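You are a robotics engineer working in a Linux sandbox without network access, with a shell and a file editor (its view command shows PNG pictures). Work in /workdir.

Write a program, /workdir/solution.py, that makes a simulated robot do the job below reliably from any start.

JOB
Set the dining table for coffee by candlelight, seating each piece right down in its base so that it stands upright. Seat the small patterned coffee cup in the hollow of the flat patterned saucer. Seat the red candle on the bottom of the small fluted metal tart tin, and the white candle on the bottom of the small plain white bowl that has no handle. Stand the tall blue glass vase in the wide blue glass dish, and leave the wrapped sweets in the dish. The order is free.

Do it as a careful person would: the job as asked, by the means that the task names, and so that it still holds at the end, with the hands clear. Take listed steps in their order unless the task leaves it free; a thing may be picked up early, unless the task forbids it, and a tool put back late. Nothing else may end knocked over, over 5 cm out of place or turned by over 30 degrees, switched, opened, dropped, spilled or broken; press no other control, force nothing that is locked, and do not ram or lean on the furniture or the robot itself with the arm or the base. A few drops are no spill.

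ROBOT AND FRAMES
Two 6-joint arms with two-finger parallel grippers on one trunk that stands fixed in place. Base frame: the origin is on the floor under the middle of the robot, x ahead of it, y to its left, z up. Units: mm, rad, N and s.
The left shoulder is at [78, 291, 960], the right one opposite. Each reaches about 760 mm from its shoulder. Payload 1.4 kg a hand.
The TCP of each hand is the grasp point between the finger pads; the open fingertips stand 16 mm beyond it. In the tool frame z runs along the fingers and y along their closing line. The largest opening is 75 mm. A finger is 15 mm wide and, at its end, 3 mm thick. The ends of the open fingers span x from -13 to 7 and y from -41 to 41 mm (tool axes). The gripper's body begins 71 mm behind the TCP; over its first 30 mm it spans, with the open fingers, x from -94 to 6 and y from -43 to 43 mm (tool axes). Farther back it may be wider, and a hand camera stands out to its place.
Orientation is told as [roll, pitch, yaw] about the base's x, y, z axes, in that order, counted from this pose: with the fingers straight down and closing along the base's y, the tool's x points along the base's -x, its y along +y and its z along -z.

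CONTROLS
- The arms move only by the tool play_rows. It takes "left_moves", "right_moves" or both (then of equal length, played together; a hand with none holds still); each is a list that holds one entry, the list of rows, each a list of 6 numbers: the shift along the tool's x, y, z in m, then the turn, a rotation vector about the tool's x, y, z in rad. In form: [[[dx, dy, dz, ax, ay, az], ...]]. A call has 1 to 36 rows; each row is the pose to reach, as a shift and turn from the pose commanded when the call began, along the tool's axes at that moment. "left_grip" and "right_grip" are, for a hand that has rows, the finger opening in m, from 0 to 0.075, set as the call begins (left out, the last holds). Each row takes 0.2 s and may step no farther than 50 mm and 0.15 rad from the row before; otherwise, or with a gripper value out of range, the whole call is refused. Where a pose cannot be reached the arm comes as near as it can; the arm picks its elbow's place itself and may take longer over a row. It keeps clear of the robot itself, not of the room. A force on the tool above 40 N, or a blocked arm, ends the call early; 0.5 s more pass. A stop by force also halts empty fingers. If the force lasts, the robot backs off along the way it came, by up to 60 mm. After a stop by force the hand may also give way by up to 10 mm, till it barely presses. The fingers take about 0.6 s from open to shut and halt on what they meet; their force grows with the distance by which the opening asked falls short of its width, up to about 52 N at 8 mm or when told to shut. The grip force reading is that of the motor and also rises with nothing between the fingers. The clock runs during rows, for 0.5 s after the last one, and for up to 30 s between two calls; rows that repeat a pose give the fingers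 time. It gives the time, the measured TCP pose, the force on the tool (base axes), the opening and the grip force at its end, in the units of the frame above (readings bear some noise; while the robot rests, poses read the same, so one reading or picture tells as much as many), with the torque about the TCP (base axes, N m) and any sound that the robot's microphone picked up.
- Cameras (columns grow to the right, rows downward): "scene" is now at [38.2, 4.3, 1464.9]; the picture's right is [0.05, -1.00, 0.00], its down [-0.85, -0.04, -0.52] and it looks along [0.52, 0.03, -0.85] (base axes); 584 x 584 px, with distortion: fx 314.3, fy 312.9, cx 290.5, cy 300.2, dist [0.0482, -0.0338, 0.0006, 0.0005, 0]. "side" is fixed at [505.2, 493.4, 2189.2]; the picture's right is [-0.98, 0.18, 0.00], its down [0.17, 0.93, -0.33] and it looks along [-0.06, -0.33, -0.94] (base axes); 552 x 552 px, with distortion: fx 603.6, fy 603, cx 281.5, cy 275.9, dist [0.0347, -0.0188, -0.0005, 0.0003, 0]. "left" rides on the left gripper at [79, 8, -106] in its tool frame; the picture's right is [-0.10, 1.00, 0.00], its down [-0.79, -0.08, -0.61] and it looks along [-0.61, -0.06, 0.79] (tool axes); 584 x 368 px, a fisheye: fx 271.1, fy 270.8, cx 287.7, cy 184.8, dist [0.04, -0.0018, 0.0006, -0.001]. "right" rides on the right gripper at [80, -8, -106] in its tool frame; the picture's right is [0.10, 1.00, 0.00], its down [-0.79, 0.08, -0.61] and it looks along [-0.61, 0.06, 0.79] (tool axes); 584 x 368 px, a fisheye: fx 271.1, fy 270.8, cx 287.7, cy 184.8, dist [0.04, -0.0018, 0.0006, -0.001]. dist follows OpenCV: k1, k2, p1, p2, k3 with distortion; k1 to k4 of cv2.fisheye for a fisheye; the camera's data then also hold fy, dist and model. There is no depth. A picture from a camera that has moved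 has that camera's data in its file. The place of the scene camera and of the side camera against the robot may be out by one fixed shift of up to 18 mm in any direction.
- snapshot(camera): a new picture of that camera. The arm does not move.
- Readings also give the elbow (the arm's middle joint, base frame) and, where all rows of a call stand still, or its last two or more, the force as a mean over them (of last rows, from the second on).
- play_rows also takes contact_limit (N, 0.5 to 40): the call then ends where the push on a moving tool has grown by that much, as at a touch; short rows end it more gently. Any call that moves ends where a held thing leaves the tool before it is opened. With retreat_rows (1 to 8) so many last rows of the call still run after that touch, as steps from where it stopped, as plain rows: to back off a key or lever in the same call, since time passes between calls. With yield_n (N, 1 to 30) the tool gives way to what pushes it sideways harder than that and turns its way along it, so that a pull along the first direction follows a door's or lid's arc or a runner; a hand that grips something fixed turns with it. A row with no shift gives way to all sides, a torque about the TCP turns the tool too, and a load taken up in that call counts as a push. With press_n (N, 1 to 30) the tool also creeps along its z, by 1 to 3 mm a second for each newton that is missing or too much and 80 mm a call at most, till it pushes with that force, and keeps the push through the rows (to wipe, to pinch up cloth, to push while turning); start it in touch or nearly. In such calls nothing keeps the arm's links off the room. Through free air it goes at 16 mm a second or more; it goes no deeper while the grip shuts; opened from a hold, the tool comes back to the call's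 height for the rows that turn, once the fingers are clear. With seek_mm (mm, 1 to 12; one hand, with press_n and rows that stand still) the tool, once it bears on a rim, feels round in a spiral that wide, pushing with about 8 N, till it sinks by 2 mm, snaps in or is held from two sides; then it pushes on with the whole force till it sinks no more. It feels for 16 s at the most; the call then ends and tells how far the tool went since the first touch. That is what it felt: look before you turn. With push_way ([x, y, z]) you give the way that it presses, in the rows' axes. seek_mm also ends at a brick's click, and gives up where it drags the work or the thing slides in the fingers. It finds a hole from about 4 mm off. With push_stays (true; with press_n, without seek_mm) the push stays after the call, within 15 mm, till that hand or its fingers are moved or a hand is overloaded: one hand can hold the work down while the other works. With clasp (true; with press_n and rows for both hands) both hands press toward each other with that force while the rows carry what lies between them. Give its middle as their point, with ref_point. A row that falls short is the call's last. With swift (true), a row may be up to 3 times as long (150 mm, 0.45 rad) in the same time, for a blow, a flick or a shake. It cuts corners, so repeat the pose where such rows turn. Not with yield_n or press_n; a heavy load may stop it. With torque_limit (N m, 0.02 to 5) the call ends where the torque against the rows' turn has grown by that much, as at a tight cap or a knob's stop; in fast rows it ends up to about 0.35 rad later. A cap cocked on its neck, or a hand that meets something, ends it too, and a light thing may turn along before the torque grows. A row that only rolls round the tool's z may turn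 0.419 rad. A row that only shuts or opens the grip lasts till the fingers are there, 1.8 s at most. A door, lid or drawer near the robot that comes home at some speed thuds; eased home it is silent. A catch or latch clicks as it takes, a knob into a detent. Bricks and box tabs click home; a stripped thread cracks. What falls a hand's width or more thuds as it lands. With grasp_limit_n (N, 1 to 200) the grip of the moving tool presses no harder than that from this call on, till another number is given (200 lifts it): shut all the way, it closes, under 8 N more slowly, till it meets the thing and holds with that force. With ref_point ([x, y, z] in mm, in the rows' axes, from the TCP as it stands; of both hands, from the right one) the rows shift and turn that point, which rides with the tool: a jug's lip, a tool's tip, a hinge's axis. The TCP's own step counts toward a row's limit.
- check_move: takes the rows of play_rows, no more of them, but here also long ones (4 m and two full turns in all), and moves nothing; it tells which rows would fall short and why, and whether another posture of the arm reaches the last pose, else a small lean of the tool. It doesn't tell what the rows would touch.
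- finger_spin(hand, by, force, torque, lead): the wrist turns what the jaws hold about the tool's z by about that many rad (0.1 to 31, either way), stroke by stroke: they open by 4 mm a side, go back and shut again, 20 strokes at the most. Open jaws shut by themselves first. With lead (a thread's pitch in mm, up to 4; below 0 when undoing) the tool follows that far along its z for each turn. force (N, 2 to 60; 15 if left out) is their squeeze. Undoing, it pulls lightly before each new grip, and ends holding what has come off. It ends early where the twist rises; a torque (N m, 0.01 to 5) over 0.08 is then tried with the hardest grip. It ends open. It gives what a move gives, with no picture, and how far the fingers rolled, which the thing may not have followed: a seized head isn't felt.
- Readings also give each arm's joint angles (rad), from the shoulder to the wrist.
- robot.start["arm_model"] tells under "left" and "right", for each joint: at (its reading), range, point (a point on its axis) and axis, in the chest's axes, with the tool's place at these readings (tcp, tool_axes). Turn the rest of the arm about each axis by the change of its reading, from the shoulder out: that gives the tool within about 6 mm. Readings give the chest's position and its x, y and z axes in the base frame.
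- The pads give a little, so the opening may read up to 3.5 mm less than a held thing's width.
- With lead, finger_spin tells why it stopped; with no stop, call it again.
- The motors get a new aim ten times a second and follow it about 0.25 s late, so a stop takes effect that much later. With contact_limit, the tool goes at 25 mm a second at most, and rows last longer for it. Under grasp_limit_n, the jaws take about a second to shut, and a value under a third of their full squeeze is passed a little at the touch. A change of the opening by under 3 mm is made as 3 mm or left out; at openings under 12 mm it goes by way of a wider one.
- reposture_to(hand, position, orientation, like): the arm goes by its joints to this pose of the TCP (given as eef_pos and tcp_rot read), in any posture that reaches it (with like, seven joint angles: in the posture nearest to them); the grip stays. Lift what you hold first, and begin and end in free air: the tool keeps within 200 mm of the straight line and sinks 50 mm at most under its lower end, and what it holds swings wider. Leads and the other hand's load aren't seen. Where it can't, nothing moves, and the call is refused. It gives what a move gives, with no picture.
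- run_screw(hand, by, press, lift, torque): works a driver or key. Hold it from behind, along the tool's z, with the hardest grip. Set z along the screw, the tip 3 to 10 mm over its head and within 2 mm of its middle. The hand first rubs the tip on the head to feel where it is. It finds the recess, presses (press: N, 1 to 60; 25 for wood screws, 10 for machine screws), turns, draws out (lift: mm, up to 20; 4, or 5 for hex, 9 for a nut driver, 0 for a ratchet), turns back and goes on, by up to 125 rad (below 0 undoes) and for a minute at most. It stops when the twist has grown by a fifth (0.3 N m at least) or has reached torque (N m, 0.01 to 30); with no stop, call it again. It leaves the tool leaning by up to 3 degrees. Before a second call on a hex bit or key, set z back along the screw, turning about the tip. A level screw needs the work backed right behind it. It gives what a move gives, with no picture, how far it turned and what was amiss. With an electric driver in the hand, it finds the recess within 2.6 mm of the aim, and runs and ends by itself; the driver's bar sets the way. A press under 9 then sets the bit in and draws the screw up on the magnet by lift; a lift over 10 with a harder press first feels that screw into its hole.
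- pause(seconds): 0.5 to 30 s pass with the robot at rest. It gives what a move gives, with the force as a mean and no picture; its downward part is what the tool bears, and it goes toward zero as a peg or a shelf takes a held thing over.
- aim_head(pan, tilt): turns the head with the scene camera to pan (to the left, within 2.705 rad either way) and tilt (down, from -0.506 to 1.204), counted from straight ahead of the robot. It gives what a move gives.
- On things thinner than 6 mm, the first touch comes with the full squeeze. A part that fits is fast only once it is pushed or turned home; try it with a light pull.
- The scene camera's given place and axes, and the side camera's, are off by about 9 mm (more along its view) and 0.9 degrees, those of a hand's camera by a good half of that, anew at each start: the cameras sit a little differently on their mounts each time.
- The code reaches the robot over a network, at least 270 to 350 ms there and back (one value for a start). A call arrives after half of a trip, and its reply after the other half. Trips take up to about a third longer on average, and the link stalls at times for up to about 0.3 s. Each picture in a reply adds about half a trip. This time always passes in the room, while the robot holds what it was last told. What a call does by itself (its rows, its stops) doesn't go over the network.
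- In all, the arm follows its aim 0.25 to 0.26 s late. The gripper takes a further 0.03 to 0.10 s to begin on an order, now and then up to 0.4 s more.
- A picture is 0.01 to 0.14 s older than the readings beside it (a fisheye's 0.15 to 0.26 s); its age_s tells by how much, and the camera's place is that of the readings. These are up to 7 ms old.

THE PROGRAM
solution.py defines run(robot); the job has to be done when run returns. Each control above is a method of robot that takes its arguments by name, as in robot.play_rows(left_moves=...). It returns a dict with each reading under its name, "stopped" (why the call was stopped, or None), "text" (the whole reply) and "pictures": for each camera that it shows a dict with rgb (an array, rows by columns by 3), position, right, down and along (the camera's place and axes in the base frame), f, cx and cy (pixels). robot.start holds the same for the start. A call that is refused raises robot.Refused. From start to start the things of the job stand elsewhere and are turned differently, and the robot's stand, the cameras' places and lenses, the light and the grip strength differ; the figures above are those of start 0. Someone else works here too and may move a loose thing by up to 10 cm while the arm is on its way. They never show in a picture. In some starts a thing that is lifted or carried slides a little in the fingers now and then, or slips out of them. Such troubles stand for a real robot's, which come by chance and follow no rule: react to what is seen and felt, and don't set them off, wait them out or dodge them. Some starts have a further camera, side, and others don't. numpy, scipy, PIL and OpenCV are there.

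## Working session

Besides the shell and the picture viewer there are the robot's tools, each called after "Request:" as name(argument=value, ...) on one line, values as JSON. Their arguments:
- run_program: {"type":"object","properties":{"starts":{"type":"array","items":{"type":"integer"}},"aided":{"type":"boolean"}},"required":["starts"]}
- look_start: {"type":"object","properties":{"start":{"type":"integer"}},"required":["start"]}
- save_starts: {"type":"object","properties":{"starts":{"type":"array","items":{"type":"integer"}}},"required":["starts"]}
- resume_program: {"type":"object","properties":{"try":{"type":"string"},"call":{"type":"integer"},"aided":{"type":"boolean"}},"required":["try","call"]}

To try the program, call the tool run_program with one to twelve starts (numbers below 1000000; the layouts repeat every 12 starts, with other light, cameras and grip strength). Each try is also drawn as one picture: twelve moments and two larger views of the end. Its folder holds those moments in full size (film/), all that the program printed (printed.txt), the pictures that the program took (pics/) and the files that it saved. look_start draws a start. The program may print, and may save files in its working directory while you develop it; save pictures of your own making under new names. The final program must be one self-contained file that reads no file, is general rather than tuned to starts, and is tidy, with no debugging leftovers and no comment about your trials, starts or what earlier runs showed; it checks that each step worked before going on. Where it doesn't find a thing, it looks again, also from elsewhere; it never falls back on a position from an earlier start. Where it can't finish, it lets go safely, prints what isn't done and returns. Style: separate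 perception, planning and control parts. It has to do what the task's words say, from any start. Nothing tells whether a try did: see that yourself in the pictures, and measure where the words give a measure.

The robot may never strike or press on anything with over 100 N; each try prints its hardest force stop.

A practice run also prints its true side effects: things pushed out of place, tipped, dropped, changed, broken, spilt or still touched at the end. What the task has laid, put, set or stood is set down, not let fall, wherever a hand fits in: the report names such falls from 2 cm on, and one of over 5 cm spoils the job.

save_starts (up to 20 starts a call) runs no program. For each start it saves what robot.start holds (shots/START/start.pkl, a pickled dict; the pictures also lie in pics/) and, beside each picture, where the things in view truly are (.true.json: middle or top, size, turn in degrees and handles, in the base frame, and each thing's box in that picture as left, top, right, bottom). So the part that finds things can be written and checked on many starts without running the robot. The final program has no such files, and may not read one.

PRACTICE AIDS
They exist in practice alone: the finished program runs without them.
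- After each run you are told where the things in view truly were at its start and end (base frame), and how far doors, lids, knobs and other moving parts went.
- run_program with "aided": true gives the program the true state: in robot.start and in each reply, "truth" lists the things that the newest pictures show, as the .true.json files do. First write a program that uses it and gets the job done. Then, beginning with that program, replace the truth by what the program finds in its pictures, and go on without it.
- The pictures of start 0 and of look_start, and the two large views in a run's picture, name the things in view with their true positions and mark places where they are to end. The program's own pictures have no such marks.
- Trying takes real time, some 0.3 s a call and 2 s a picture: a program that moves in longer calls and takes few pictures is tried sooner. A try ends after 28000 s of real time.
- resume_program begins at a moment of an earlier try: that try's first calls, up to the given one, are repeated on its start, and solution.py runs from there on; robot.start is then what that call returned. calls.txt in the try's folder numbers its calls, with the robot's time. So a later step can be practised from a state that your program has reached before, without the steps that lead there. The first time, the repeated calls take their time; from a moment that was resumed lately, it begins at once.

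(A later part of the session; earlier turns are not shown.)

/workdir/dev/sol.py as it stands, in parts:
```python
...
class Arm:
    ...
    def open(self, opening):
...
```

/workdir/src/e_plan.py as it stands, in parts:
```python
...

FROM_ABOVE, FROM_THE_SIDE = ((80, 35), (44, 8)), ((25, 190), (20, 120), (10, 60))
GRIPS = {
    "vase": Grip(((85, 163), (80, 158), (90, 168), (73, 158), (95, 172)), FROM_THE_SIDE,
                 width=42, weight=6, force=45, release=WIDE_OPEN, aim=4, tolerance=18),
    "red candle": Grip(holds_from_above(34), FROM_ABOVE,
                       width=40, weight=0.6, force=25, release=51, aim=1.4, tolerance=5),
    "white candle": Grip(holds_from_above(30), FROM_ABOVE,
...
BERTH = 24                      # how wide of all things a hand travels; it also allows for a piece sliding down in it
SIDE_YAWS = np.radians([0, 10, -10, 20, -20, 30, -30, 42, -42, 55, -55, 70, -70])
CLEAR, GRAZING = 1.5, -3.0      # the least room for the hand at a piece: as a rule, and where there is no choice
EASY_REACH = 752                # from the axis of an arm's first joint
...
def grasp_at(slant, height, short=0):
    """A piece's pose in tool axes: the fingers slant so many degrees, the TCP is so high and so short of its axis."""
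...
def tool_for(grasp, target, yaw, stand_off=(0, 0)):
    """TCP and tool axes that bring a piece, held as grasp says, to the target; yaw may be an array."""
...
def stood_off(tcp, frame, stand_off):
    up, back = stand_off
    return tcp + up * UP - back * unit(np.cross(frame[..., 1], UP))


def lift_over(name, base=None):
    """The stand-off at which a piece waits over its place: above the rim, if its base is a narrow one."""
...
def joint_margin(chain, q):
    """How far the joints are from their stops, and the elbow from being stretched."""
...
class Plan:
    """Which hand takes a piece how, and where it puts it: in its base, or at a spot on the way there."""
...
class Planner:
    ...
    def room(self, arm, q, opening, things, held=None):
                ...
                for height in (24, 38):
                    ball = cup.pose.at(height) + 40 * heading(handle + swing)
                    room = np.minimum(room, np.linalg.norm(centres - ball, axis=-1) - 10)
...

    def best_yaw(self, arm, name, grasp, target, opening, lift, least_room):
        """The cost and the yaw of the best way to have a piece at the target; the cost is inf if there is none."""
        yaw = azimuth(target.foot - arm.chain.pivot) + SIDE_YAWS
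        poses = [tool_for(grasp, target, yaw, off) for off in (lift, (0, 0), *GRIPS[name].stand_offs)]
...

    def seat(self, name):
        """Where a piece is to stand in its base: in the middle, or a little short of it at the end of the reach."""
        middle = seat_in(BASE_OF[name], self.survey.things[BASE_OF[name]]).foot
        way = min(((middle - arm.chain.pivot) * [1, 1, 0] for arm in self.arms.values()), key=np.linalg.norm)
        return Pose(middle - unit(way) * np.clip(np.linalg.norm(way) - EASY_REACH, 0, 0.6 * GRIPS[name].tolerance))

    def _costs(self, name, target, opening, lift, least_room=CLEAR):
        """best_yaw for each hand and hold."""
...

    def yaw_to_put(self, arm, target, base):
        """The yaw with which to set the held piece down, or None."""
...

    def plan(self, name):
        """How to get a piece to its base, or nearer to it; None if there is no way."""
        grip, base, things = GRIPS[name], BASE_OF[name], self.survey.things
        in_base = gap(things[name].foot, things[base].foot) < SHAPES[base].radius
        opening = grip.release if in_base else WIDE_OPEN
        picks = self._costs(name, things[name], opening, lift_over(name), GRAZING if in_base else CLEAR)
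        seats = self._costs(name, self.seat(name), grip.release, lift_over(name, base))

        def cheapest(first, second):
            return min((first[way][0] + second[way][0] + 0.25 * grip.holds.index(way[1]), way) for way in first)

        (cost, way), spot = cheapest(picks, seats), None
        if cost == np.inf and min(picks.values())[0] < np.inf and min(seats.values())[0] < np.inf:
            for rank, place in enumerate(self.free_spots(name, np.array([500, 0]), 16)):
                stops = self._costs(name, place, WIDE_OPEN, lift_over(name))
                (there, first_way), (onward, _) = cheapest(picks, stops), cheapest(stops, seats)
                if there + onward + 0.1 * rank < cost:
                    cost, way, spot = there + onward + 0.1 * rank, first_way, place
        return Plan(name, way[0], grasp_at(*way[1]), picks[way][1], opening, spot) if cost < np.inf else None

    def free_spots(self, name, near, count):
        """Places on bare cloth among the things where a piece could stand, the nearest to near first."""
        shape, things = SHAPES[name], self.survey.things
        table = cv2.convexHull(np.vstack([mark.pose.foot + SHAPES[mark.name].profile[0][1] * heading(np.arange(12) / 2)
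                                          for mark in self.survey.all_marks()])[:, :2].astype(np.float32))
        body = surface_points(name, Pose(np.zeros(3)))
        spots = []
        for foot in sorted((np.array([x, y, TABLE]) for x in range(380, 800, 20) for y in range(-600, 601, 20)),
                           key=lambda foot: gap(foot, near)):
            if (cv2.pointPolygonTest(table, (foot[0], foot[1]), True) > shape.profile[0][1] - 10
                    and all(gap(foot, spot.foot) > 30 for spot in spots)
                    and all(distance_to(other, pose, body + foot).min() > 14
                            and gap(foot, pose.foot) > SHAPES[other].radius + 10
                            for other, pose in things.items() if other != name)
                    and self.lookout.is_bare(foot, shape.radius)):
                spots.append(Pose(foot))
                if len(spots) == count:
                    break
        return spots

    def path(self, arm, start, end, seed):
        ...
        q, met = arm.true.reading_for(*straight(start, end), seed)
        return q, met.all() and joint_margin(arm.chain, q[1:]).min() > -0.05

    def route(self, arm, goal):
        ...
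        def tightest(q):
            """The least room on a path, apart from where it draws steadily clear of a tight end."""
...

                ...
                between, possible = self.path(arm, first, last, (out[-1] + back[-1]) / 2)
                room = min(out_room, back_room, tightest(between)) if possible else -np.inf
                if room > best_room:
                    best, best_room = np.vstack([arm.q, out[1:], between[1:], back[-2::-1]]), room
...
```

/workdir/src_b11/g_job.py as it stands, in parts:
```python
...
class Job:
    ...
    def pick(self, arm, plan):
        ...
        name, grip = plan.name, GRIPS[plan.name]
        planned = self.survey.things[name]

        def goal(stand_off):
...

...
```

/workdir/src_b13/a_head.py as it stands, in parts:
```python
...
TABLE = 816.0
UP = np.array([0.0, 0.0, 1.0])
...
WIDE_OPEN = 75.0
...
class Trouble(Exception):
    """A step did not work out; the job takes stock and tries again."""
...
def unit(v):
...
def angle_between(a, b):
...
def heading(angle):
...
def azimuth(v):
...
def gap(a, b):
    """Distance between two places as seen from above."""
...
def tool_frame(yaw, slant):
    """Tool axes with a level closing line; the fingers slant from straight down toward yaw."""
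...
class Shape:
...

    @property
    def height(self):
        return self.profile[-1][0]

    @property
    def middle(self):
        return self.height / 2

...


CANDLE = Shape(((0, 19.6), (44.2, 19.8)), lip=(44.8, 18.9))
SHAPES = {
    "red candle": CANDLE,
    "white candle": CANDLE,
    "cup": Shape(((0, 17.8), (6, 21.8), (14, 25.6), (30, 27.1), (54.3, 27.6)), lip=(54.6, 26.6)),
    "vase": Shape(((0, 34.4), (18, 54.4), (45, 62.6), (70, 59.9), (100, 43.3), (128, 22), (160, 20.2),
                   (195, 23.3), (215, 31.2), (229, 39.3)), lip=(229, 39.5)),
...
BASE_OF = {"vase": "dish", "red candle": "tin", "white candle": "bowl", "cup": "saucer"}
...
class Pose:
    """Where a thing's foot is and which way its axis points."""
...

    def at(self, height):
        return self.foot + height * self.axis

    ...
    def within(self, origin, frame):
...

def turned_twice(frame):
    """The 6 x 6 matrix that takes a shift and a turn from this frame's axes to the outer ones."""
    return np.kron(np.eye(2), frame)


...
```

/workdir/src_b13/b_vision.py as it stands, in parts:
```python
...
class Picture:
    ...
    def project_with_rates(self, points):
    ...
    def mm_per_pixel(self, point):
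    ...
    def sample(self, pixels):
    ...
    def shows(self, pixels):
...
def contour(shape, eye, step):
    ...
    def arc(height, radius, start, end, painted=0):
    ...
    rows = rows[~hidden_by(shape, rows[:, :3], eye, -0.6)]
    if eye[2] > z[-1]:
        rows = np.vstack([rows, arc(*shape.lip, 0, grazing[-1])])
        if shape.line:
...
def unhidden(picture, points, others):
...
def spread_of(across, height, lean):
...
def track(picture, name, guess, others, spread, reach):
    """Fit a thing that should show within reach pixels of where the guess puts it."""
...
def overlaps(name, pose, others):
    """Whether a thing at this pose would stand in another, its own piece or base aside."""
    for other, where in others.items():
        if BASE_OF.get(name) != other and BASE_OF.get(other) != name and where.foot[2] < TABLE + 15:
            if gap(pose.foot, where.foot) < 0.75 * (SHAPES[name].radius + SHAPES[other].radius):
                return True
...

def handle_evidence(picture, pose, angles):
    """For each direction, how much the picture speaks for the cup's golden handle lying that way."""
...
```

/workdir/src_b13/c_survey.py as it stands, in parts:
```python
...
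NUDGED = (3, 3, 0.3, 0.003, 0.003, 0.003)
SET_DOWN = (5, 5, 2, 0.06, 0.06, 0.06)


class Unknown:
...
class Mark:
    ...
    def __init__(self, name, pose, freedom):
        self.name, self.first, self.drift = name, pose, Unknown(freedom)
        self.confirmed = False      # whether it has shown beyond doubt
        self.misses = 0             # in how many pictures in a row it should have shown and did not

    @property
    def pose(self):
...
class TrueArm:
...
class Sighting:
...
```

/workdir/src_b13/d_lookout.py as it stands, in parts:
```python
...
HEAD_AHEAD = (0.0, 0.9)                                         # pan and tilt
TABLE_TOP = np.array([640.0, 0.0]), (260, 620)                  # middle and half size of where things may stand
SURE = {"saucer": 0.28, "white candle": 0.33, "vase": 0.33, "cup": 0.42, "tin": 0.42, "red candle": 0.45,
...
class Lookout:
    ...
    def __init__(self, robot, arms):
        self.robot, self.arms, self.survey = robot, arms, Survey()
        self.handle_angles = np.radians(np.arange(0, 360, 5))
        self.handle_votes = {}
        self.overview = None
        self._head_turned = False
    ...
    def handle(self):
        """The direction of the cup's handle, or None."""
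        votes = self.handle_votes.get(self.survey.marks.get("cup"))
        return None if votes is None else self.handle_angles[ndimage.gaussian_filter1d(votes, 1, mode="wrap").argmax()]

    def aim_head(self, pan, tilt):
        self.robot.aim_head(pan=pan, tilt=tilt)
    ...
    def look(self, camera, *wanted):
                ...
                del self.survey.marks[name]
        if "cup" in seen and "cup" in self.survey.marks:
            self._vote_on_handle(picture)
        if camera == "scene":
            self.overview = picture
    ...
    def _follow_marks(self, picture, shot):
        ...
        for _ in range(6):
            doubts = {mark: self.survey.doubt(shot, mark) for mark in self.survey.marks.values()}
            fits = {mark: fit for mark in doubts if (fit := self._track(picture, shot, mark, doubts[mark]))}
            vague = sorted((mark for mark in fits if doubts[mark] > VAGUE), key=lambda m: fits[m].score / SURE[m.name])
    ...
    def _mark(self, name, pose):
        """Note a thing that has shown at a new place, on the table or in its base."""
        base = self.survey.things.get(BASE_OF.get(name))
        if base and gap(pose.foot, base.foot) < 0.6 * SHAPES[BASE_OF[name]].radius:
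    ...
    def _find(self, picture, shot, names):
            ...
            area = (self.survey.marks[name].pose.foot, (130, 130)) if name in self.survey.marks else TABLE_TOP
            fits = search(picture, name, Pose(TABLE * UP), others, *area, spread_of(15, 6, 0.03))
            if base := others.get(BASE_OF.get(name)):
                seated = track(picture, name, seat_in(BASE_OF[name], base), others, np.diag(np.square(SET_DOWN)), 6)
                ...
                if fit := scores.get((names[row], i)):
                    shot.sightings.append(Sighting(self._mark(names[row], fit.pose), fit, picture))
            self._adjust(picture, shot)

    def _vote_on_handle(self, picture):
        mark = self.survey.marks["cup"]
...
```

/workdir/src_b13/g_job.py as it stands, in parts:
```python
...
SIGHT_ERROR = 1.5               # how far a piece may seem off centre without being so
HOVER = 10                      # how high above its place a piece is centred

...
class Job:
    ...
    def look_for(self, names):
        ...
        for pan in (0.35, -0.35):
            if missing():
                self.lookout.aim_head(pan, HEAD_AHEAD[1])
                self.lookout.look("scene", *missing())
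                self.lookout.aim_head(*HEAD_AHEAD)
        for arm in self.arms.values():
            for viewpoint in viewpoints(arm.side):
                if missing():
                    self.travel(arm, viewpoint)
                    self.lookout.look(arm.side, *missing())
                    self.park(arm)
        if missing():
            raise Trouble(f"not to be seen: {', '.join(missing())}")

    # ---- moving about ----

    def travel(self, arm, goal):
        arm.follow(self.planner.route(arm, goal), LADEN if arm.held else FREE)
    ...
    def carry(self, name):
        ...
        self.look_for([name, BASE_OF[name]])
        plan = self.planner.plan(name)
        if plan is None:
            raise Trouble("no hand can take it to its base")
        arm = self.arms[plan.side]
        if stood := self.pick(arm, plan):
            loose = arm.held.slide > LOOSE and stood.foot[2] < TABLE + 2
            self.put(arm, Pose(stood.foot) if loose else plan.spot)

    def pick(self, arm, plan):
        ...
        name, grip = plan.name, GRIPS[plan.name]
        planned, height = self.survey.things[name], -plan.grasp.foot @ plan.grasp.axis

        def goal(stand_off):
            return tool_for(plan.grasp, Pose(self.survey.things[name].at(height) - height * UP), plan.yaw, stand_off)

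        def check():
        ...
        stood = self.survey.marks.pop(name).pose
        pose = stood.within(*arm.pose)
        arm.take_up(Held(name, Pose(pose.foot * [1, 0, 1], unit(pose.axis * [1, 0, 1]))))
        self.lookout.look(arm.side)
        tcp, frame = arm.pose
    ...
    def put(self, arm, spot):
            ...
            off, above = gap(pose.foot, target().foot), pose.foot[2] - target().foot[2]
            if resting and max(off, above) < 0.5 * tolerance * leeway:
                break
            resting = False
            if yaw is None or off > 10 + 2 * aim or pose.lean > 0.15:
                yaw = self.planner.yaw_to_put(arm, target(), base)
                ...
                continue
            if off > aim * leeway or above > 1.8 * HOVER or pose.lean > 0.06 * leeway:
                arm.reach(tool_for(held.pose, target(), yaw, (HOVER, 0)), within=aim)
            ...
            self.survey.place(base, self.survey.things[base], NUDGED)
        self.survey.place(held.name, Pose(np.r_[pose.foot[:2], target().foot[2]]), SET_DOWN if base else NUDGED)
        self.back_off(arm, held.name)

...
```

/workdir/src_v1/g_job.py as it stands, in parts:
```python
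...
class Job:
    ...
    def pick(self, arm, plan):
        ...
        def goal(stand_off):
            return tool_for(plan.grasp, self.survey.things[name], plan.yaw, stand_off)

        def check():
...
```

```bash
cd /workdir; python3 - <<'E'
def sub(f,a,b):
    s=open(f).read(); assert s.count(a)==1,(f,a,s.count(a)); open(f,'w').write(s.replace(a,b))
def cut(f,a,b,new):
    s=open(f).read(); i=s.index(a); j=s.index(b,i) if b else len(s); open(f,'w').write(s[:i]+new+s[j:])
f='src/a_head.py'
sub(f,'''    def at(self, height):
''','''    @property
    def fallen(self):
        return self.lean > 0.45

    def at(self, height):
''')
sub(f,'''def turned_twice(frame):
''','''def tipped(name, middle, lean, toward):
    """The pose of a piece with its middle there that leans by so much toward that direction."""
    axis = np.cos(lean) * UP + np.sin(lean) * heading(toward)
    return Pose(middle - SHAPES[name].middle * axis, axis)


def lying(name, place, toward):
    return tipped(name, np.r_[place[:2], TABLE + SHAPES[name].radius], np.pi / 2, toward)


def turned_twice(frame):
''')
f='src/b_vision.py'
sub(f,'''    if eye[2] > z[-1]:
        rows = np.vstack([rows, arc(*shape.lip''','''    if eye[2] < 0:
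        rows = np.vstack([rows, arc(0, r[0], 0, grazing[0])])
    if eye[2] > z[-1]:
        rows = np.vstack([rows, arc(*shape.lip''')
sub(f,'''    """Whether a thing at this pose would stand in another, its own piece or base aside."""
    for other, where in others.items():
        if BASE_OF.get(name) != other and BASE_OF.get(other) != name and where.foot[2] < TABLE + 15:
''','''    """Whether a thing at this pose would stand in another, its own piece or base aside."""
    for other, where in others.items():
        if BASE_OF.get(name) != other and BASE_OF.get(other) != name and max(pose.foot[2], where.foot[2]) < TABLE + 15:
''')
sub(f,'''def handle_evidence(''','''def search_dropped(picture, name, others, middle, extent):
    """The best fit, if there is any, of a piece that may have come to rest in any attitude."""
    loosely = spread_of(8, 6, 0.15)
    turns = np.arange(24) * np.pi / 12
    templates = [Pose(TABLE * UP)] + [lying(name, middle, toward) for toward in turns[:12:2]]
    fits = [fit for template in templates for fit in search(picture, name, template, others, middle, extent, loosely)]
    if not fits:
        return []
    centre = max(fits, key=score_of).pose.at(SHAPES[name].middle)
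    guesses = [tipped(name, centre, lean, toward) for lean in (0.4, 0.8, 1.2, np.pi / 2) for toward in turns]
    reach = int(8 / picture.mm_per_pixel(centre)) + 3
    fits += [fit for guess in guesses if (fit := track(picture, name, guess, others, loosely, reach))]
    return [max(fits, key=score_of)]


def wick_evidence(picture, name, pose, others):
    """How much the picture speaks for a candle's wick being at the top of this pose rather than at its foot."""
    def dark_line(heights):
        points = np.array([pose.at(height) for height in heights])
        pixels, rates = picture.project_with_rates(points)
        if not (picture.shows(pixels) & unhidden(picture, points, {**others, name: pose})).all():
            return 0.0
        across = rates @ unit(np.cross(pose.axis, points[0] - picture.eye))
        line = pixels[:, None] + across[:, None] * np.arange(-6, 6.1, 0.5)[:, None]
        grey = picture.sample(line).max(2).mean(0) + 10
        return min((1 - grey[5:-5] / np.minimum(grey[:-10], grey[10:])).max(), 0.4) - 0.15

    beyond = np.array([3, 4.5, 6])
    return dark_line(CANDLE.height + beyond) - dark_line(-beyond)


def handle_evidence(''')
f='src/c_survey.py'
sub(f,'''SET_DOWN = (5, 5, 2, 0.06, 0.06, 0.06)
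''','''SET_DOWN = (5, 5, 2, 0.06, 0.06, 0.06)
FALLEN = (15, 15, 6, 0.15, 0.15, 0.15)
''')
sub(f,'''        self.confirmed = False      # whether it has shown beyond doubt
''','''        self.rough = False          # whether it was seen from too far to tell how it lies
        self.confirmed = False      # whether it has shown beyond doubt
''')
sub(f,'''should have shown and did not
''','''should have shown and did not
        self.votes = 0.0            # what its pictures say on where its handle or its wick is
''')
f='src/d_lookout.py'
sub(f,'''        self.handle_angles = np.radians(np.arange(0, 360, 5))
        self.handle_votes = {}
''','''        self.dropped = set()        # the pieces that may not be standing
''')
sub(f,'''TABLE_TOP =''','''HANDLE_ANGLES = np.radians(np.arange(0, 360, 5))
TABLE_TOP =''')
cut(f,'''        votes = self.handle_votes.get''','''    def aim_head''','''        cup = self.survey.marks.get("cup")
        if cup is None or np.isscalar(cup.votes):
            return None
        return HANDLE_ANGLES[ndimage.gaussian_filter1d(cup.votes, 1, mode="wrap").argmax()]

''')
sub(f,'''        if "cup" in seen and "cup" in self.survey.marks:
            self._vote_on_handle(picture)
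''','''        for name in seen & self.survey.marks.keys():
            self._vote(picture, self.survey.marks[name])
''')
sub(f,'''for mark in self.survey.marks.values()}
''','''for mark in self.survey.marks.values() if not mark.rough}
''')
sub(f,'''        """Note a thing that has shown at a new place, on the table or in its base."""
''','''        """Note a thing that has shown at a new place: on the table, in its base, or fallen over."""
        if pose.fallen:
            return self.survey.place(name, pose, FALLEN)
''')
sub(f,'''            fits = search(picture, name, Pose(TABLE * UP), others, *area, spread_of(15, 6, 0.03))
''','''            if name in self.dropped:
                fits = search_dropped(picture, name, others, *area)
            else:
                fits = search(picture, name, Pose(TABLE * UP), others, *area, spread_of(15, 6, 0.03))
''')
sub(f,'''                    shot.sightings.append(Sighting(self._mark(names[row], fit.pose), fit, picture))
''','''                    mark = self._mark(names[row], fit.pose)
                    mark.rough = mark.name in self.dropped and picture.mm_per_pixel(fit.pose.foot) > 1
                    shot.sightings.append(Sighting(mark, fit, picture))
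''')
cut(f,'''    def _vote_on_handle''',None,'''    def _vote(self, picture, mark):
        """Gather what the outline doesn't tell: where the cup's handle is, and which end of a fallen candle is its top."""
        pose, weight = mark.pose, picture.mm_per_pixel(mark.pose.foot) ** -0.5
        if mark.name == "cup":
            mark.votes = mark.votes + weight * handle_evidence(picture, pose, HANDLE_ANGLES)
        elif SHAPES[mark.name] is CANDLE and pose.fallen and not mark.rough:
            mark.votes += weight * wick_evidence(picture, mark.name, pose, self._others(picture, mark.name))
            if mark.votes < 0:
                self.survey.place(mark.name, Pose(pose.at(CANDLE.height), -pose.axis), FALLEN).votes = -mark.votes
''')
f='src/e_plan.py'
sub(f,'''FROM_ABOVE, FROM_THE_SIDE =''','''def holds_for_righting(name):
    """Further holds for a fallen piece: from which it can be stood up with the hand turned round, or laid anew."""
    shape = SHAPES[name]
    return tuple((sign * slant, shape.height - 9 if slant < 70 else shape.middle, sign * 7)
                 for slant in (40, 48, 56, 75, 90, 105, 120, 135) for sign in (-1, 1))


FROM_ABOVE, FROM_THE_SIDE =''')
sub(f,'''SIDE_YAWS = np.radians([0, 10, -10, 20, -20, 30, -30, 42, -42, 55, -55, 70, -70])
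''','''YAWS = np.radians(np.arange(-180, 180, 10))
''')
sub(f,'''    return tcp + up * UP - back * unit(np.cross(frame[..., 1], UP))
''','''    ahead = unit(np.cross(frame[..., 1], UP))
    return tcp + up * np.cross(ahead, frame[..., 1]) - back * ahead
''')
sub(f,'''cup.pose.at(height) + 40 * heading(handle + swing)''','''cup.pose.at(height) + 40 * cup.pose.frame @ heading(handle + swing)''')
cut(f,'''        yaw = azimuth(target.foot - arm.chain.pivot) + SIDE_YAWS''','''    def seat(self''','''        bearing = azimuth(target.foot - arm.chain.pivot)
        _, frame = tool_for(grasp, target, bearing + YAWS)
        twist, tilt = np.arccos(np.clip(frame[:, :, 1] @ heading(bearing + np.pi / 2), -1, 1)), frame[:, 2, 1]
        handy = (twist < 2.15) & (np.abs(tilt) < 0.55) & (frame[:, 2, 2] < 0.2)
        if not handy.any() or gap(target.foot, arm.chain.pivot) > EASY_REACH + 50:
            return np.inf, 0.0
        yaw, cost = bearing + YAWS[handy], (np.square(twist) + 4 * np.square(tilt))[handy]
        poses = [tool_for(grasp, target, yaw, off) for off in (lift, (0, 0), *GRIPS[name].stand_offs)]
        q, met = arm.true.reading_for(*(np.array(part) for part in zip(*poses)))
        margin = np.where(met, joint_margin(arm.chain, q), -1).min(0)
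        usable = margin > 0.03
        if not usable.any():
            return np.inf, 0.0
        room = self.room(arm, q[1:, usable], opening, {**self.survey.things, name: target}).min(0)
        cost = (cost[usable] + 2 * np.exp(-margin[usable] / 0.12) + 0.5 * np.exp(-room / 6).sum(-1)
                + np.where(room.min(-1) > least_room, 0, np.inf))
        return cost.min(), yaw[usable][cost.argmin()]

''')
cut(f,'''    def _costs(self''','''    def yaw_to_put''','')
cut(f,'''    def plan(self, name):''','''    def free_spots''','''    def plan(self, name):
        """How to get a piece to its base, or to a spot on the way there; None if there is no way."""
        grip, base, pose = GRIPS[name], BASE_OF[name], self.survey.things[name]
        in_base = gap(pose.foot, self.survey.things[base].foot) < SHAPES[base].radius
        opening = grip.release if in_base or pose.fallen else WIDE_OPEN
        holds = grip.holds + (holds_for_righting(name) if pose.fallen else ())

        def ways(target, opening, lift=lift_over(name), least_room=CLEAR):
            """For each hand and hold that will do there, the cost and the yaw."""
            found = {(side, hold): self.best_yaw(arm, name, grasp_at(*hold), target, opening, lift, least_room)
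                     for side, arm in self.arms.items() for hold in holds}
            return {way: best for way, best in found.items() if best[0] < np.inf}

        def cheapest(here, goals):
            """The cost, the way and the spot of the best move to one of the goals."""
            moves = [(here[way][0] + there[way][0] + onward + 0.25 * min(holds.index(way[1]), 12), way, spot)
                     for onward, spot, there in goals for way in here if way in there]
            return min(moves, key=lambda move: move[0], default=(np.inf, None, None))

        picks = ways(pose, opening, least_room=GRAZING if in_base else CLEAR)
        goals = [(0, None, ways(self.seat(name), grip.release, lift_over(name, base)))]
        for spots in self._stages(name, pose):
            if picks and cheapest(picks, goals)[0] == np.inf:
                stops = [ways(spot, opening) for spot in spots]
                goals = [(cheapest(stop, goals)[0] + 0.1 * rank, spots[rank], stop) for rank, stop in enumerate(stops)]
        cost, way, spot = cheapest(picks, goals)
        return Plan(name, way[0], grasp_at(*way[1]), picks[way][1], opening, spot) if cost < np.inf else None

    def _stages(self, name, pose):
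        """Where a piece may be put on the way, counted back from its base: standing, and before that lying."""
        if not pose.fallen:
            return [self.free_spots(name, np.array([500, 0]), 16)]
        spots = self.free_spots(name, self.nearest_arm(pose.foot).chain.pivot, 8)
        return [spots, [lying(name, spot.foot, toward) for spot in spots[:4] for toward in np.arange(2, 11) * np.pi / 6]]

    def nearest_arm(self, place):
        return min(self.arms.values(), key=lambda arm: gap(place, arm.chain.pivot))

    def close_views(self, arm, place):
        """Tool poses from which a hand's camera sees a place from near by, from up to three sides."""
        views = []
        for yaw in azimuth(place - arm.chain.pivot) + np.array([0, 0.7, -0.7]):
            frames = np.array([tool_frame(yaw, slant) for slant in np.arange(0, 1.1, 0.15)])
            tcps = stood_off(np.r_[place[:2], TABLE], frames, (110, 35))
            q, met = arm.true.reading_for(tcps, frames)
            room = self.room(arm, q, WIDE_OPEN, self.survey.things).min(-1)
            good = np.flatnonzero(met & (joint_margin(arm.chain, q) > 0.1) & (room > 15))
            views += [(tcps[i], frames[i]) for i in good[:1]]
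        return views

''')
sub(f,'''        way = min(((middle - arm.chain.pivot) * [1, 1, 0] for arm in self.arms.values()), key=np.linalg.norm)
''','''        way = (middle - self.nearest_arm(middle).chain.pivot) * [1, 1, 0]
''')
sub(f,'''        return q, met.all() and joint_margin(arm.chain, q[1:]).min() > -0.05
''','''        return q, met.all() and joint_margin(arm.chain, q[1:]).min() > -0.05 and np.abs(np.diff(q, axis=0)).max() < 0.4
''')
sub(f,'''                room = min(out_room, back_room, tightest(between)) if possible else -np.inf
''','''                between = between if possible else np.linspace(out[-1], back[-1], 2 * len(between))
                room = min(out_room, back_room, tightest(between))
''')
f='src/g_job.py'
sub(f,'''        if missing():
            raise Trouble(f"not to be seen: {', '.join(missing())}")
''','''        if missing():
            self.lookout.dropped.update(RIGHTABLE.intersection(missing()))
            raise Trouble(f"not to be seen: {', '.join(missing())}")

    def examine(self, name):
        """See from near by how a piece that was dropped has come to rest."""
        place = self.survey.things[name].at(SHAPES[name].middle)
        arm = self.planner.nearest_arm(place)
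        for view in self.planner.close_views(arm, place):
            self.travel(arm, view)
            self.lookout.look(arm.side, name)
        if name not in self.survey.marks or self.survey.marks[name].rough:
            raise Trouble("it does not show how it lies")
        if not self.survey.things[name].fallen:
            self.lookout.dropped.remove(name)
''')
sub(f,'''HOVER = 10 ''','''RIGHTABLE = {"red candle", "white candle", "cup"}
HOVER = 10 ''')
sub(f,'''        plan = self.planner.plan(name)
''','''        if name in self.lookout.dropped:
            self.examine(name)
        plan = self.planner.plan(name)
''')
sub(f,'''        arm = self.arms[plan.side]
        if stood''','''        arm = self.arms[plan.side]
        for other in self.arms.values():
            if other is not arm:
                self.park(other)
        if stood''')
sub(f,'''            return tool_for(plan.grasp, Pose(self.survey.things[name].at(height) - height * UP), plan.yaw, stand_off)
''','''            return tool_for(plan.grasp, self.survey.things[name], plan.yaw, stand_off)
''')
sub(f,'''        planned, height = self.survey.things[name], -plan.grasp.foot @ plan.grasp.axis
''','''        planned = self.survey.things[name]
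''')
sub(f,'''        pose = stood.within(*arm.pose)
''','''        pose = stood.within(*arm.pose)
        self.lookout.dropped.update(RIGHTABLE & {name})
''')
sub(f,'''            if resting and max(off''','''            askew = angle_between(pose.axis, target().axis)
            if resting and max(off''')
sub(f,"or pose.lean > 0.15:","or askew > 0.15:")
sub(f,"or pose.lean > 0.06 * leeway:","or askew > 0.06 * leeway:")
sub(f,'''        self.survey.place(held.name, Pose(np.r_[pose.foot[:2], target().foot[2]]), SET_DOWN if base else NUDGED)
''','''        left = Pose(np.r_[pose.foot[:2], target().foot[2]], target().axis)
        self.survey.place(held.name, left, FALLEN if left.fallen else SET_DOWN if base else NUDGED)
        if not left.fallen:
            self.lookout.dropped.discard(held.name)
''')
E
grep -n "handle_votes\|handle_angles\|_costs\|SIDE_YAWS" src/*.py; cd dev; OMP_NUM_THREADS=1 python3 t10.py | sed 's/ c[0-9.,]*//g'
```

```text
12 | vase l s85 y-10,0 | red  l s22 y0,0 | whit r s30 y-10,0 |up r s22 y40,0 5s
13 | vase l s85 y0,0 | red  l s22 y0,0 | whit r s36 y0,-20 |up r s22 y-30,0 5s
14 | vase l s85 y10,0 | red  l s22 y0,0 | whit r s30 y0,0 |up r s22 y0,0 4s
15 | vase l s85 y0,20 spot [500.   0.] | vase r s85 y-20,-19inf | red  l s22 y0,0 | whit r s36 y0,10 |up r s22 y0,0 11s
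16 | vase l s85 y10,0 | red  l s22 y0,0 | whit r s59 y0,0 |up r s22 y-10,0 4s
17 | vase l s85 y0,0 | red  l s22 y0,0 | whit r s56 y20,0 |up r s22 y0,0 4s
18 | vase l s85 y0,0 | red  l s30 y0,0 | whit r s46 y0,0 |up r s22 y30,0 4s
19 | vase l s85 y10,0 | red  l s22 y20,0 | whit r s56 y0,0 |up r s22 y40,0 4s
20 | vase l s85 y0,0 | red  l s22 y0,0 | whit r s36 y0,0 |up r s22 y0,0 4s
21 | vase l s85 y10,0 | red  l s22 y10,0 | whit r s56 y0,0 |up r s22 y0,0 4s
22 | vase l s85 y10,0 | red  l s22 y10,0 | whit r s36 y0,0 |up r s22 y40,0 5s
23 | vase l s85 y0,0 | red  l s22 y0,0 | whit r s36 y0,0 |up r s22 y40,0 5s
```

```bash
cd /workdir; ls; wc -l src/*.py; cat dev/build.sh; ls dev runs | head -100
```

```text
dev
pics
runs
shots
solution.py
src
src_b10
src_b11
src_b12
src_b13
src_v1
start0
view
   274 src/a_head.py
   507 src/b_vision.py
   192 src/c_survey.py
   273 src/d_lookout.py
   296 src/e_plan.py
   192 src/f_control.py
   274 src/g_job.py
    38 src/z_dev.py
  2046 total
#!/bin/bash
# build.sh [dev|final] [extra file]
cd /workdir
if [ "$1" = final ]; then cat src/[a-y]_*.py > solution.py; else cat src/[a-z]_*.py $2 > solution.py; fi
python3 -c "import ast;ast.parse(open('solution.py').read())" && wc -l solution.py
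dev:
ba.py
base_explore.py
build.sh
cams.pkl
fake.py
fing.py
h1.pkl
h2.pkl
held.pkl
held9.pkl
jm.py
kin.py
lags.py
lay.py
lib.py
mkset.py
mont.py
mounts.pkl
reach.py
replay.py
set.pkl
slow.py
sol.py
t1.py
t10.py
t11.py
t12.py
t13.py
t14.py
t15.py
t16.py
t17.py
t18.py
t19.py
t2.py
t20.py
t21.py
t22.py
t23.py
t24.py
t25.py
t26.py
t27.py
t28.py
t3.py
t4.py
t5.py
t6.py
t7.py
t8.py
t9.py
vis0.py
x_block.py
x_survey.py

runs:
002_start0
002_start4
003_start3
004_start12
004_start13
004_start14
004_start15
004_start16
004_start17
004_start18
004_start19
004_start20
004_start21
004_start22
004_start23
005_start0
005_start1
006_start1
007_start1
008_start1
009_start0
009_start1
009_start3
009_start4
010_start26
010_start27
010_start29
010_start30
010_start31
010_start32
010_start33
010_start34
011_start32
011_start35
011_start36
011_start37
011_start38
011_start39
011_start40
011_start41
011_start42
011_start43
011_start45
```

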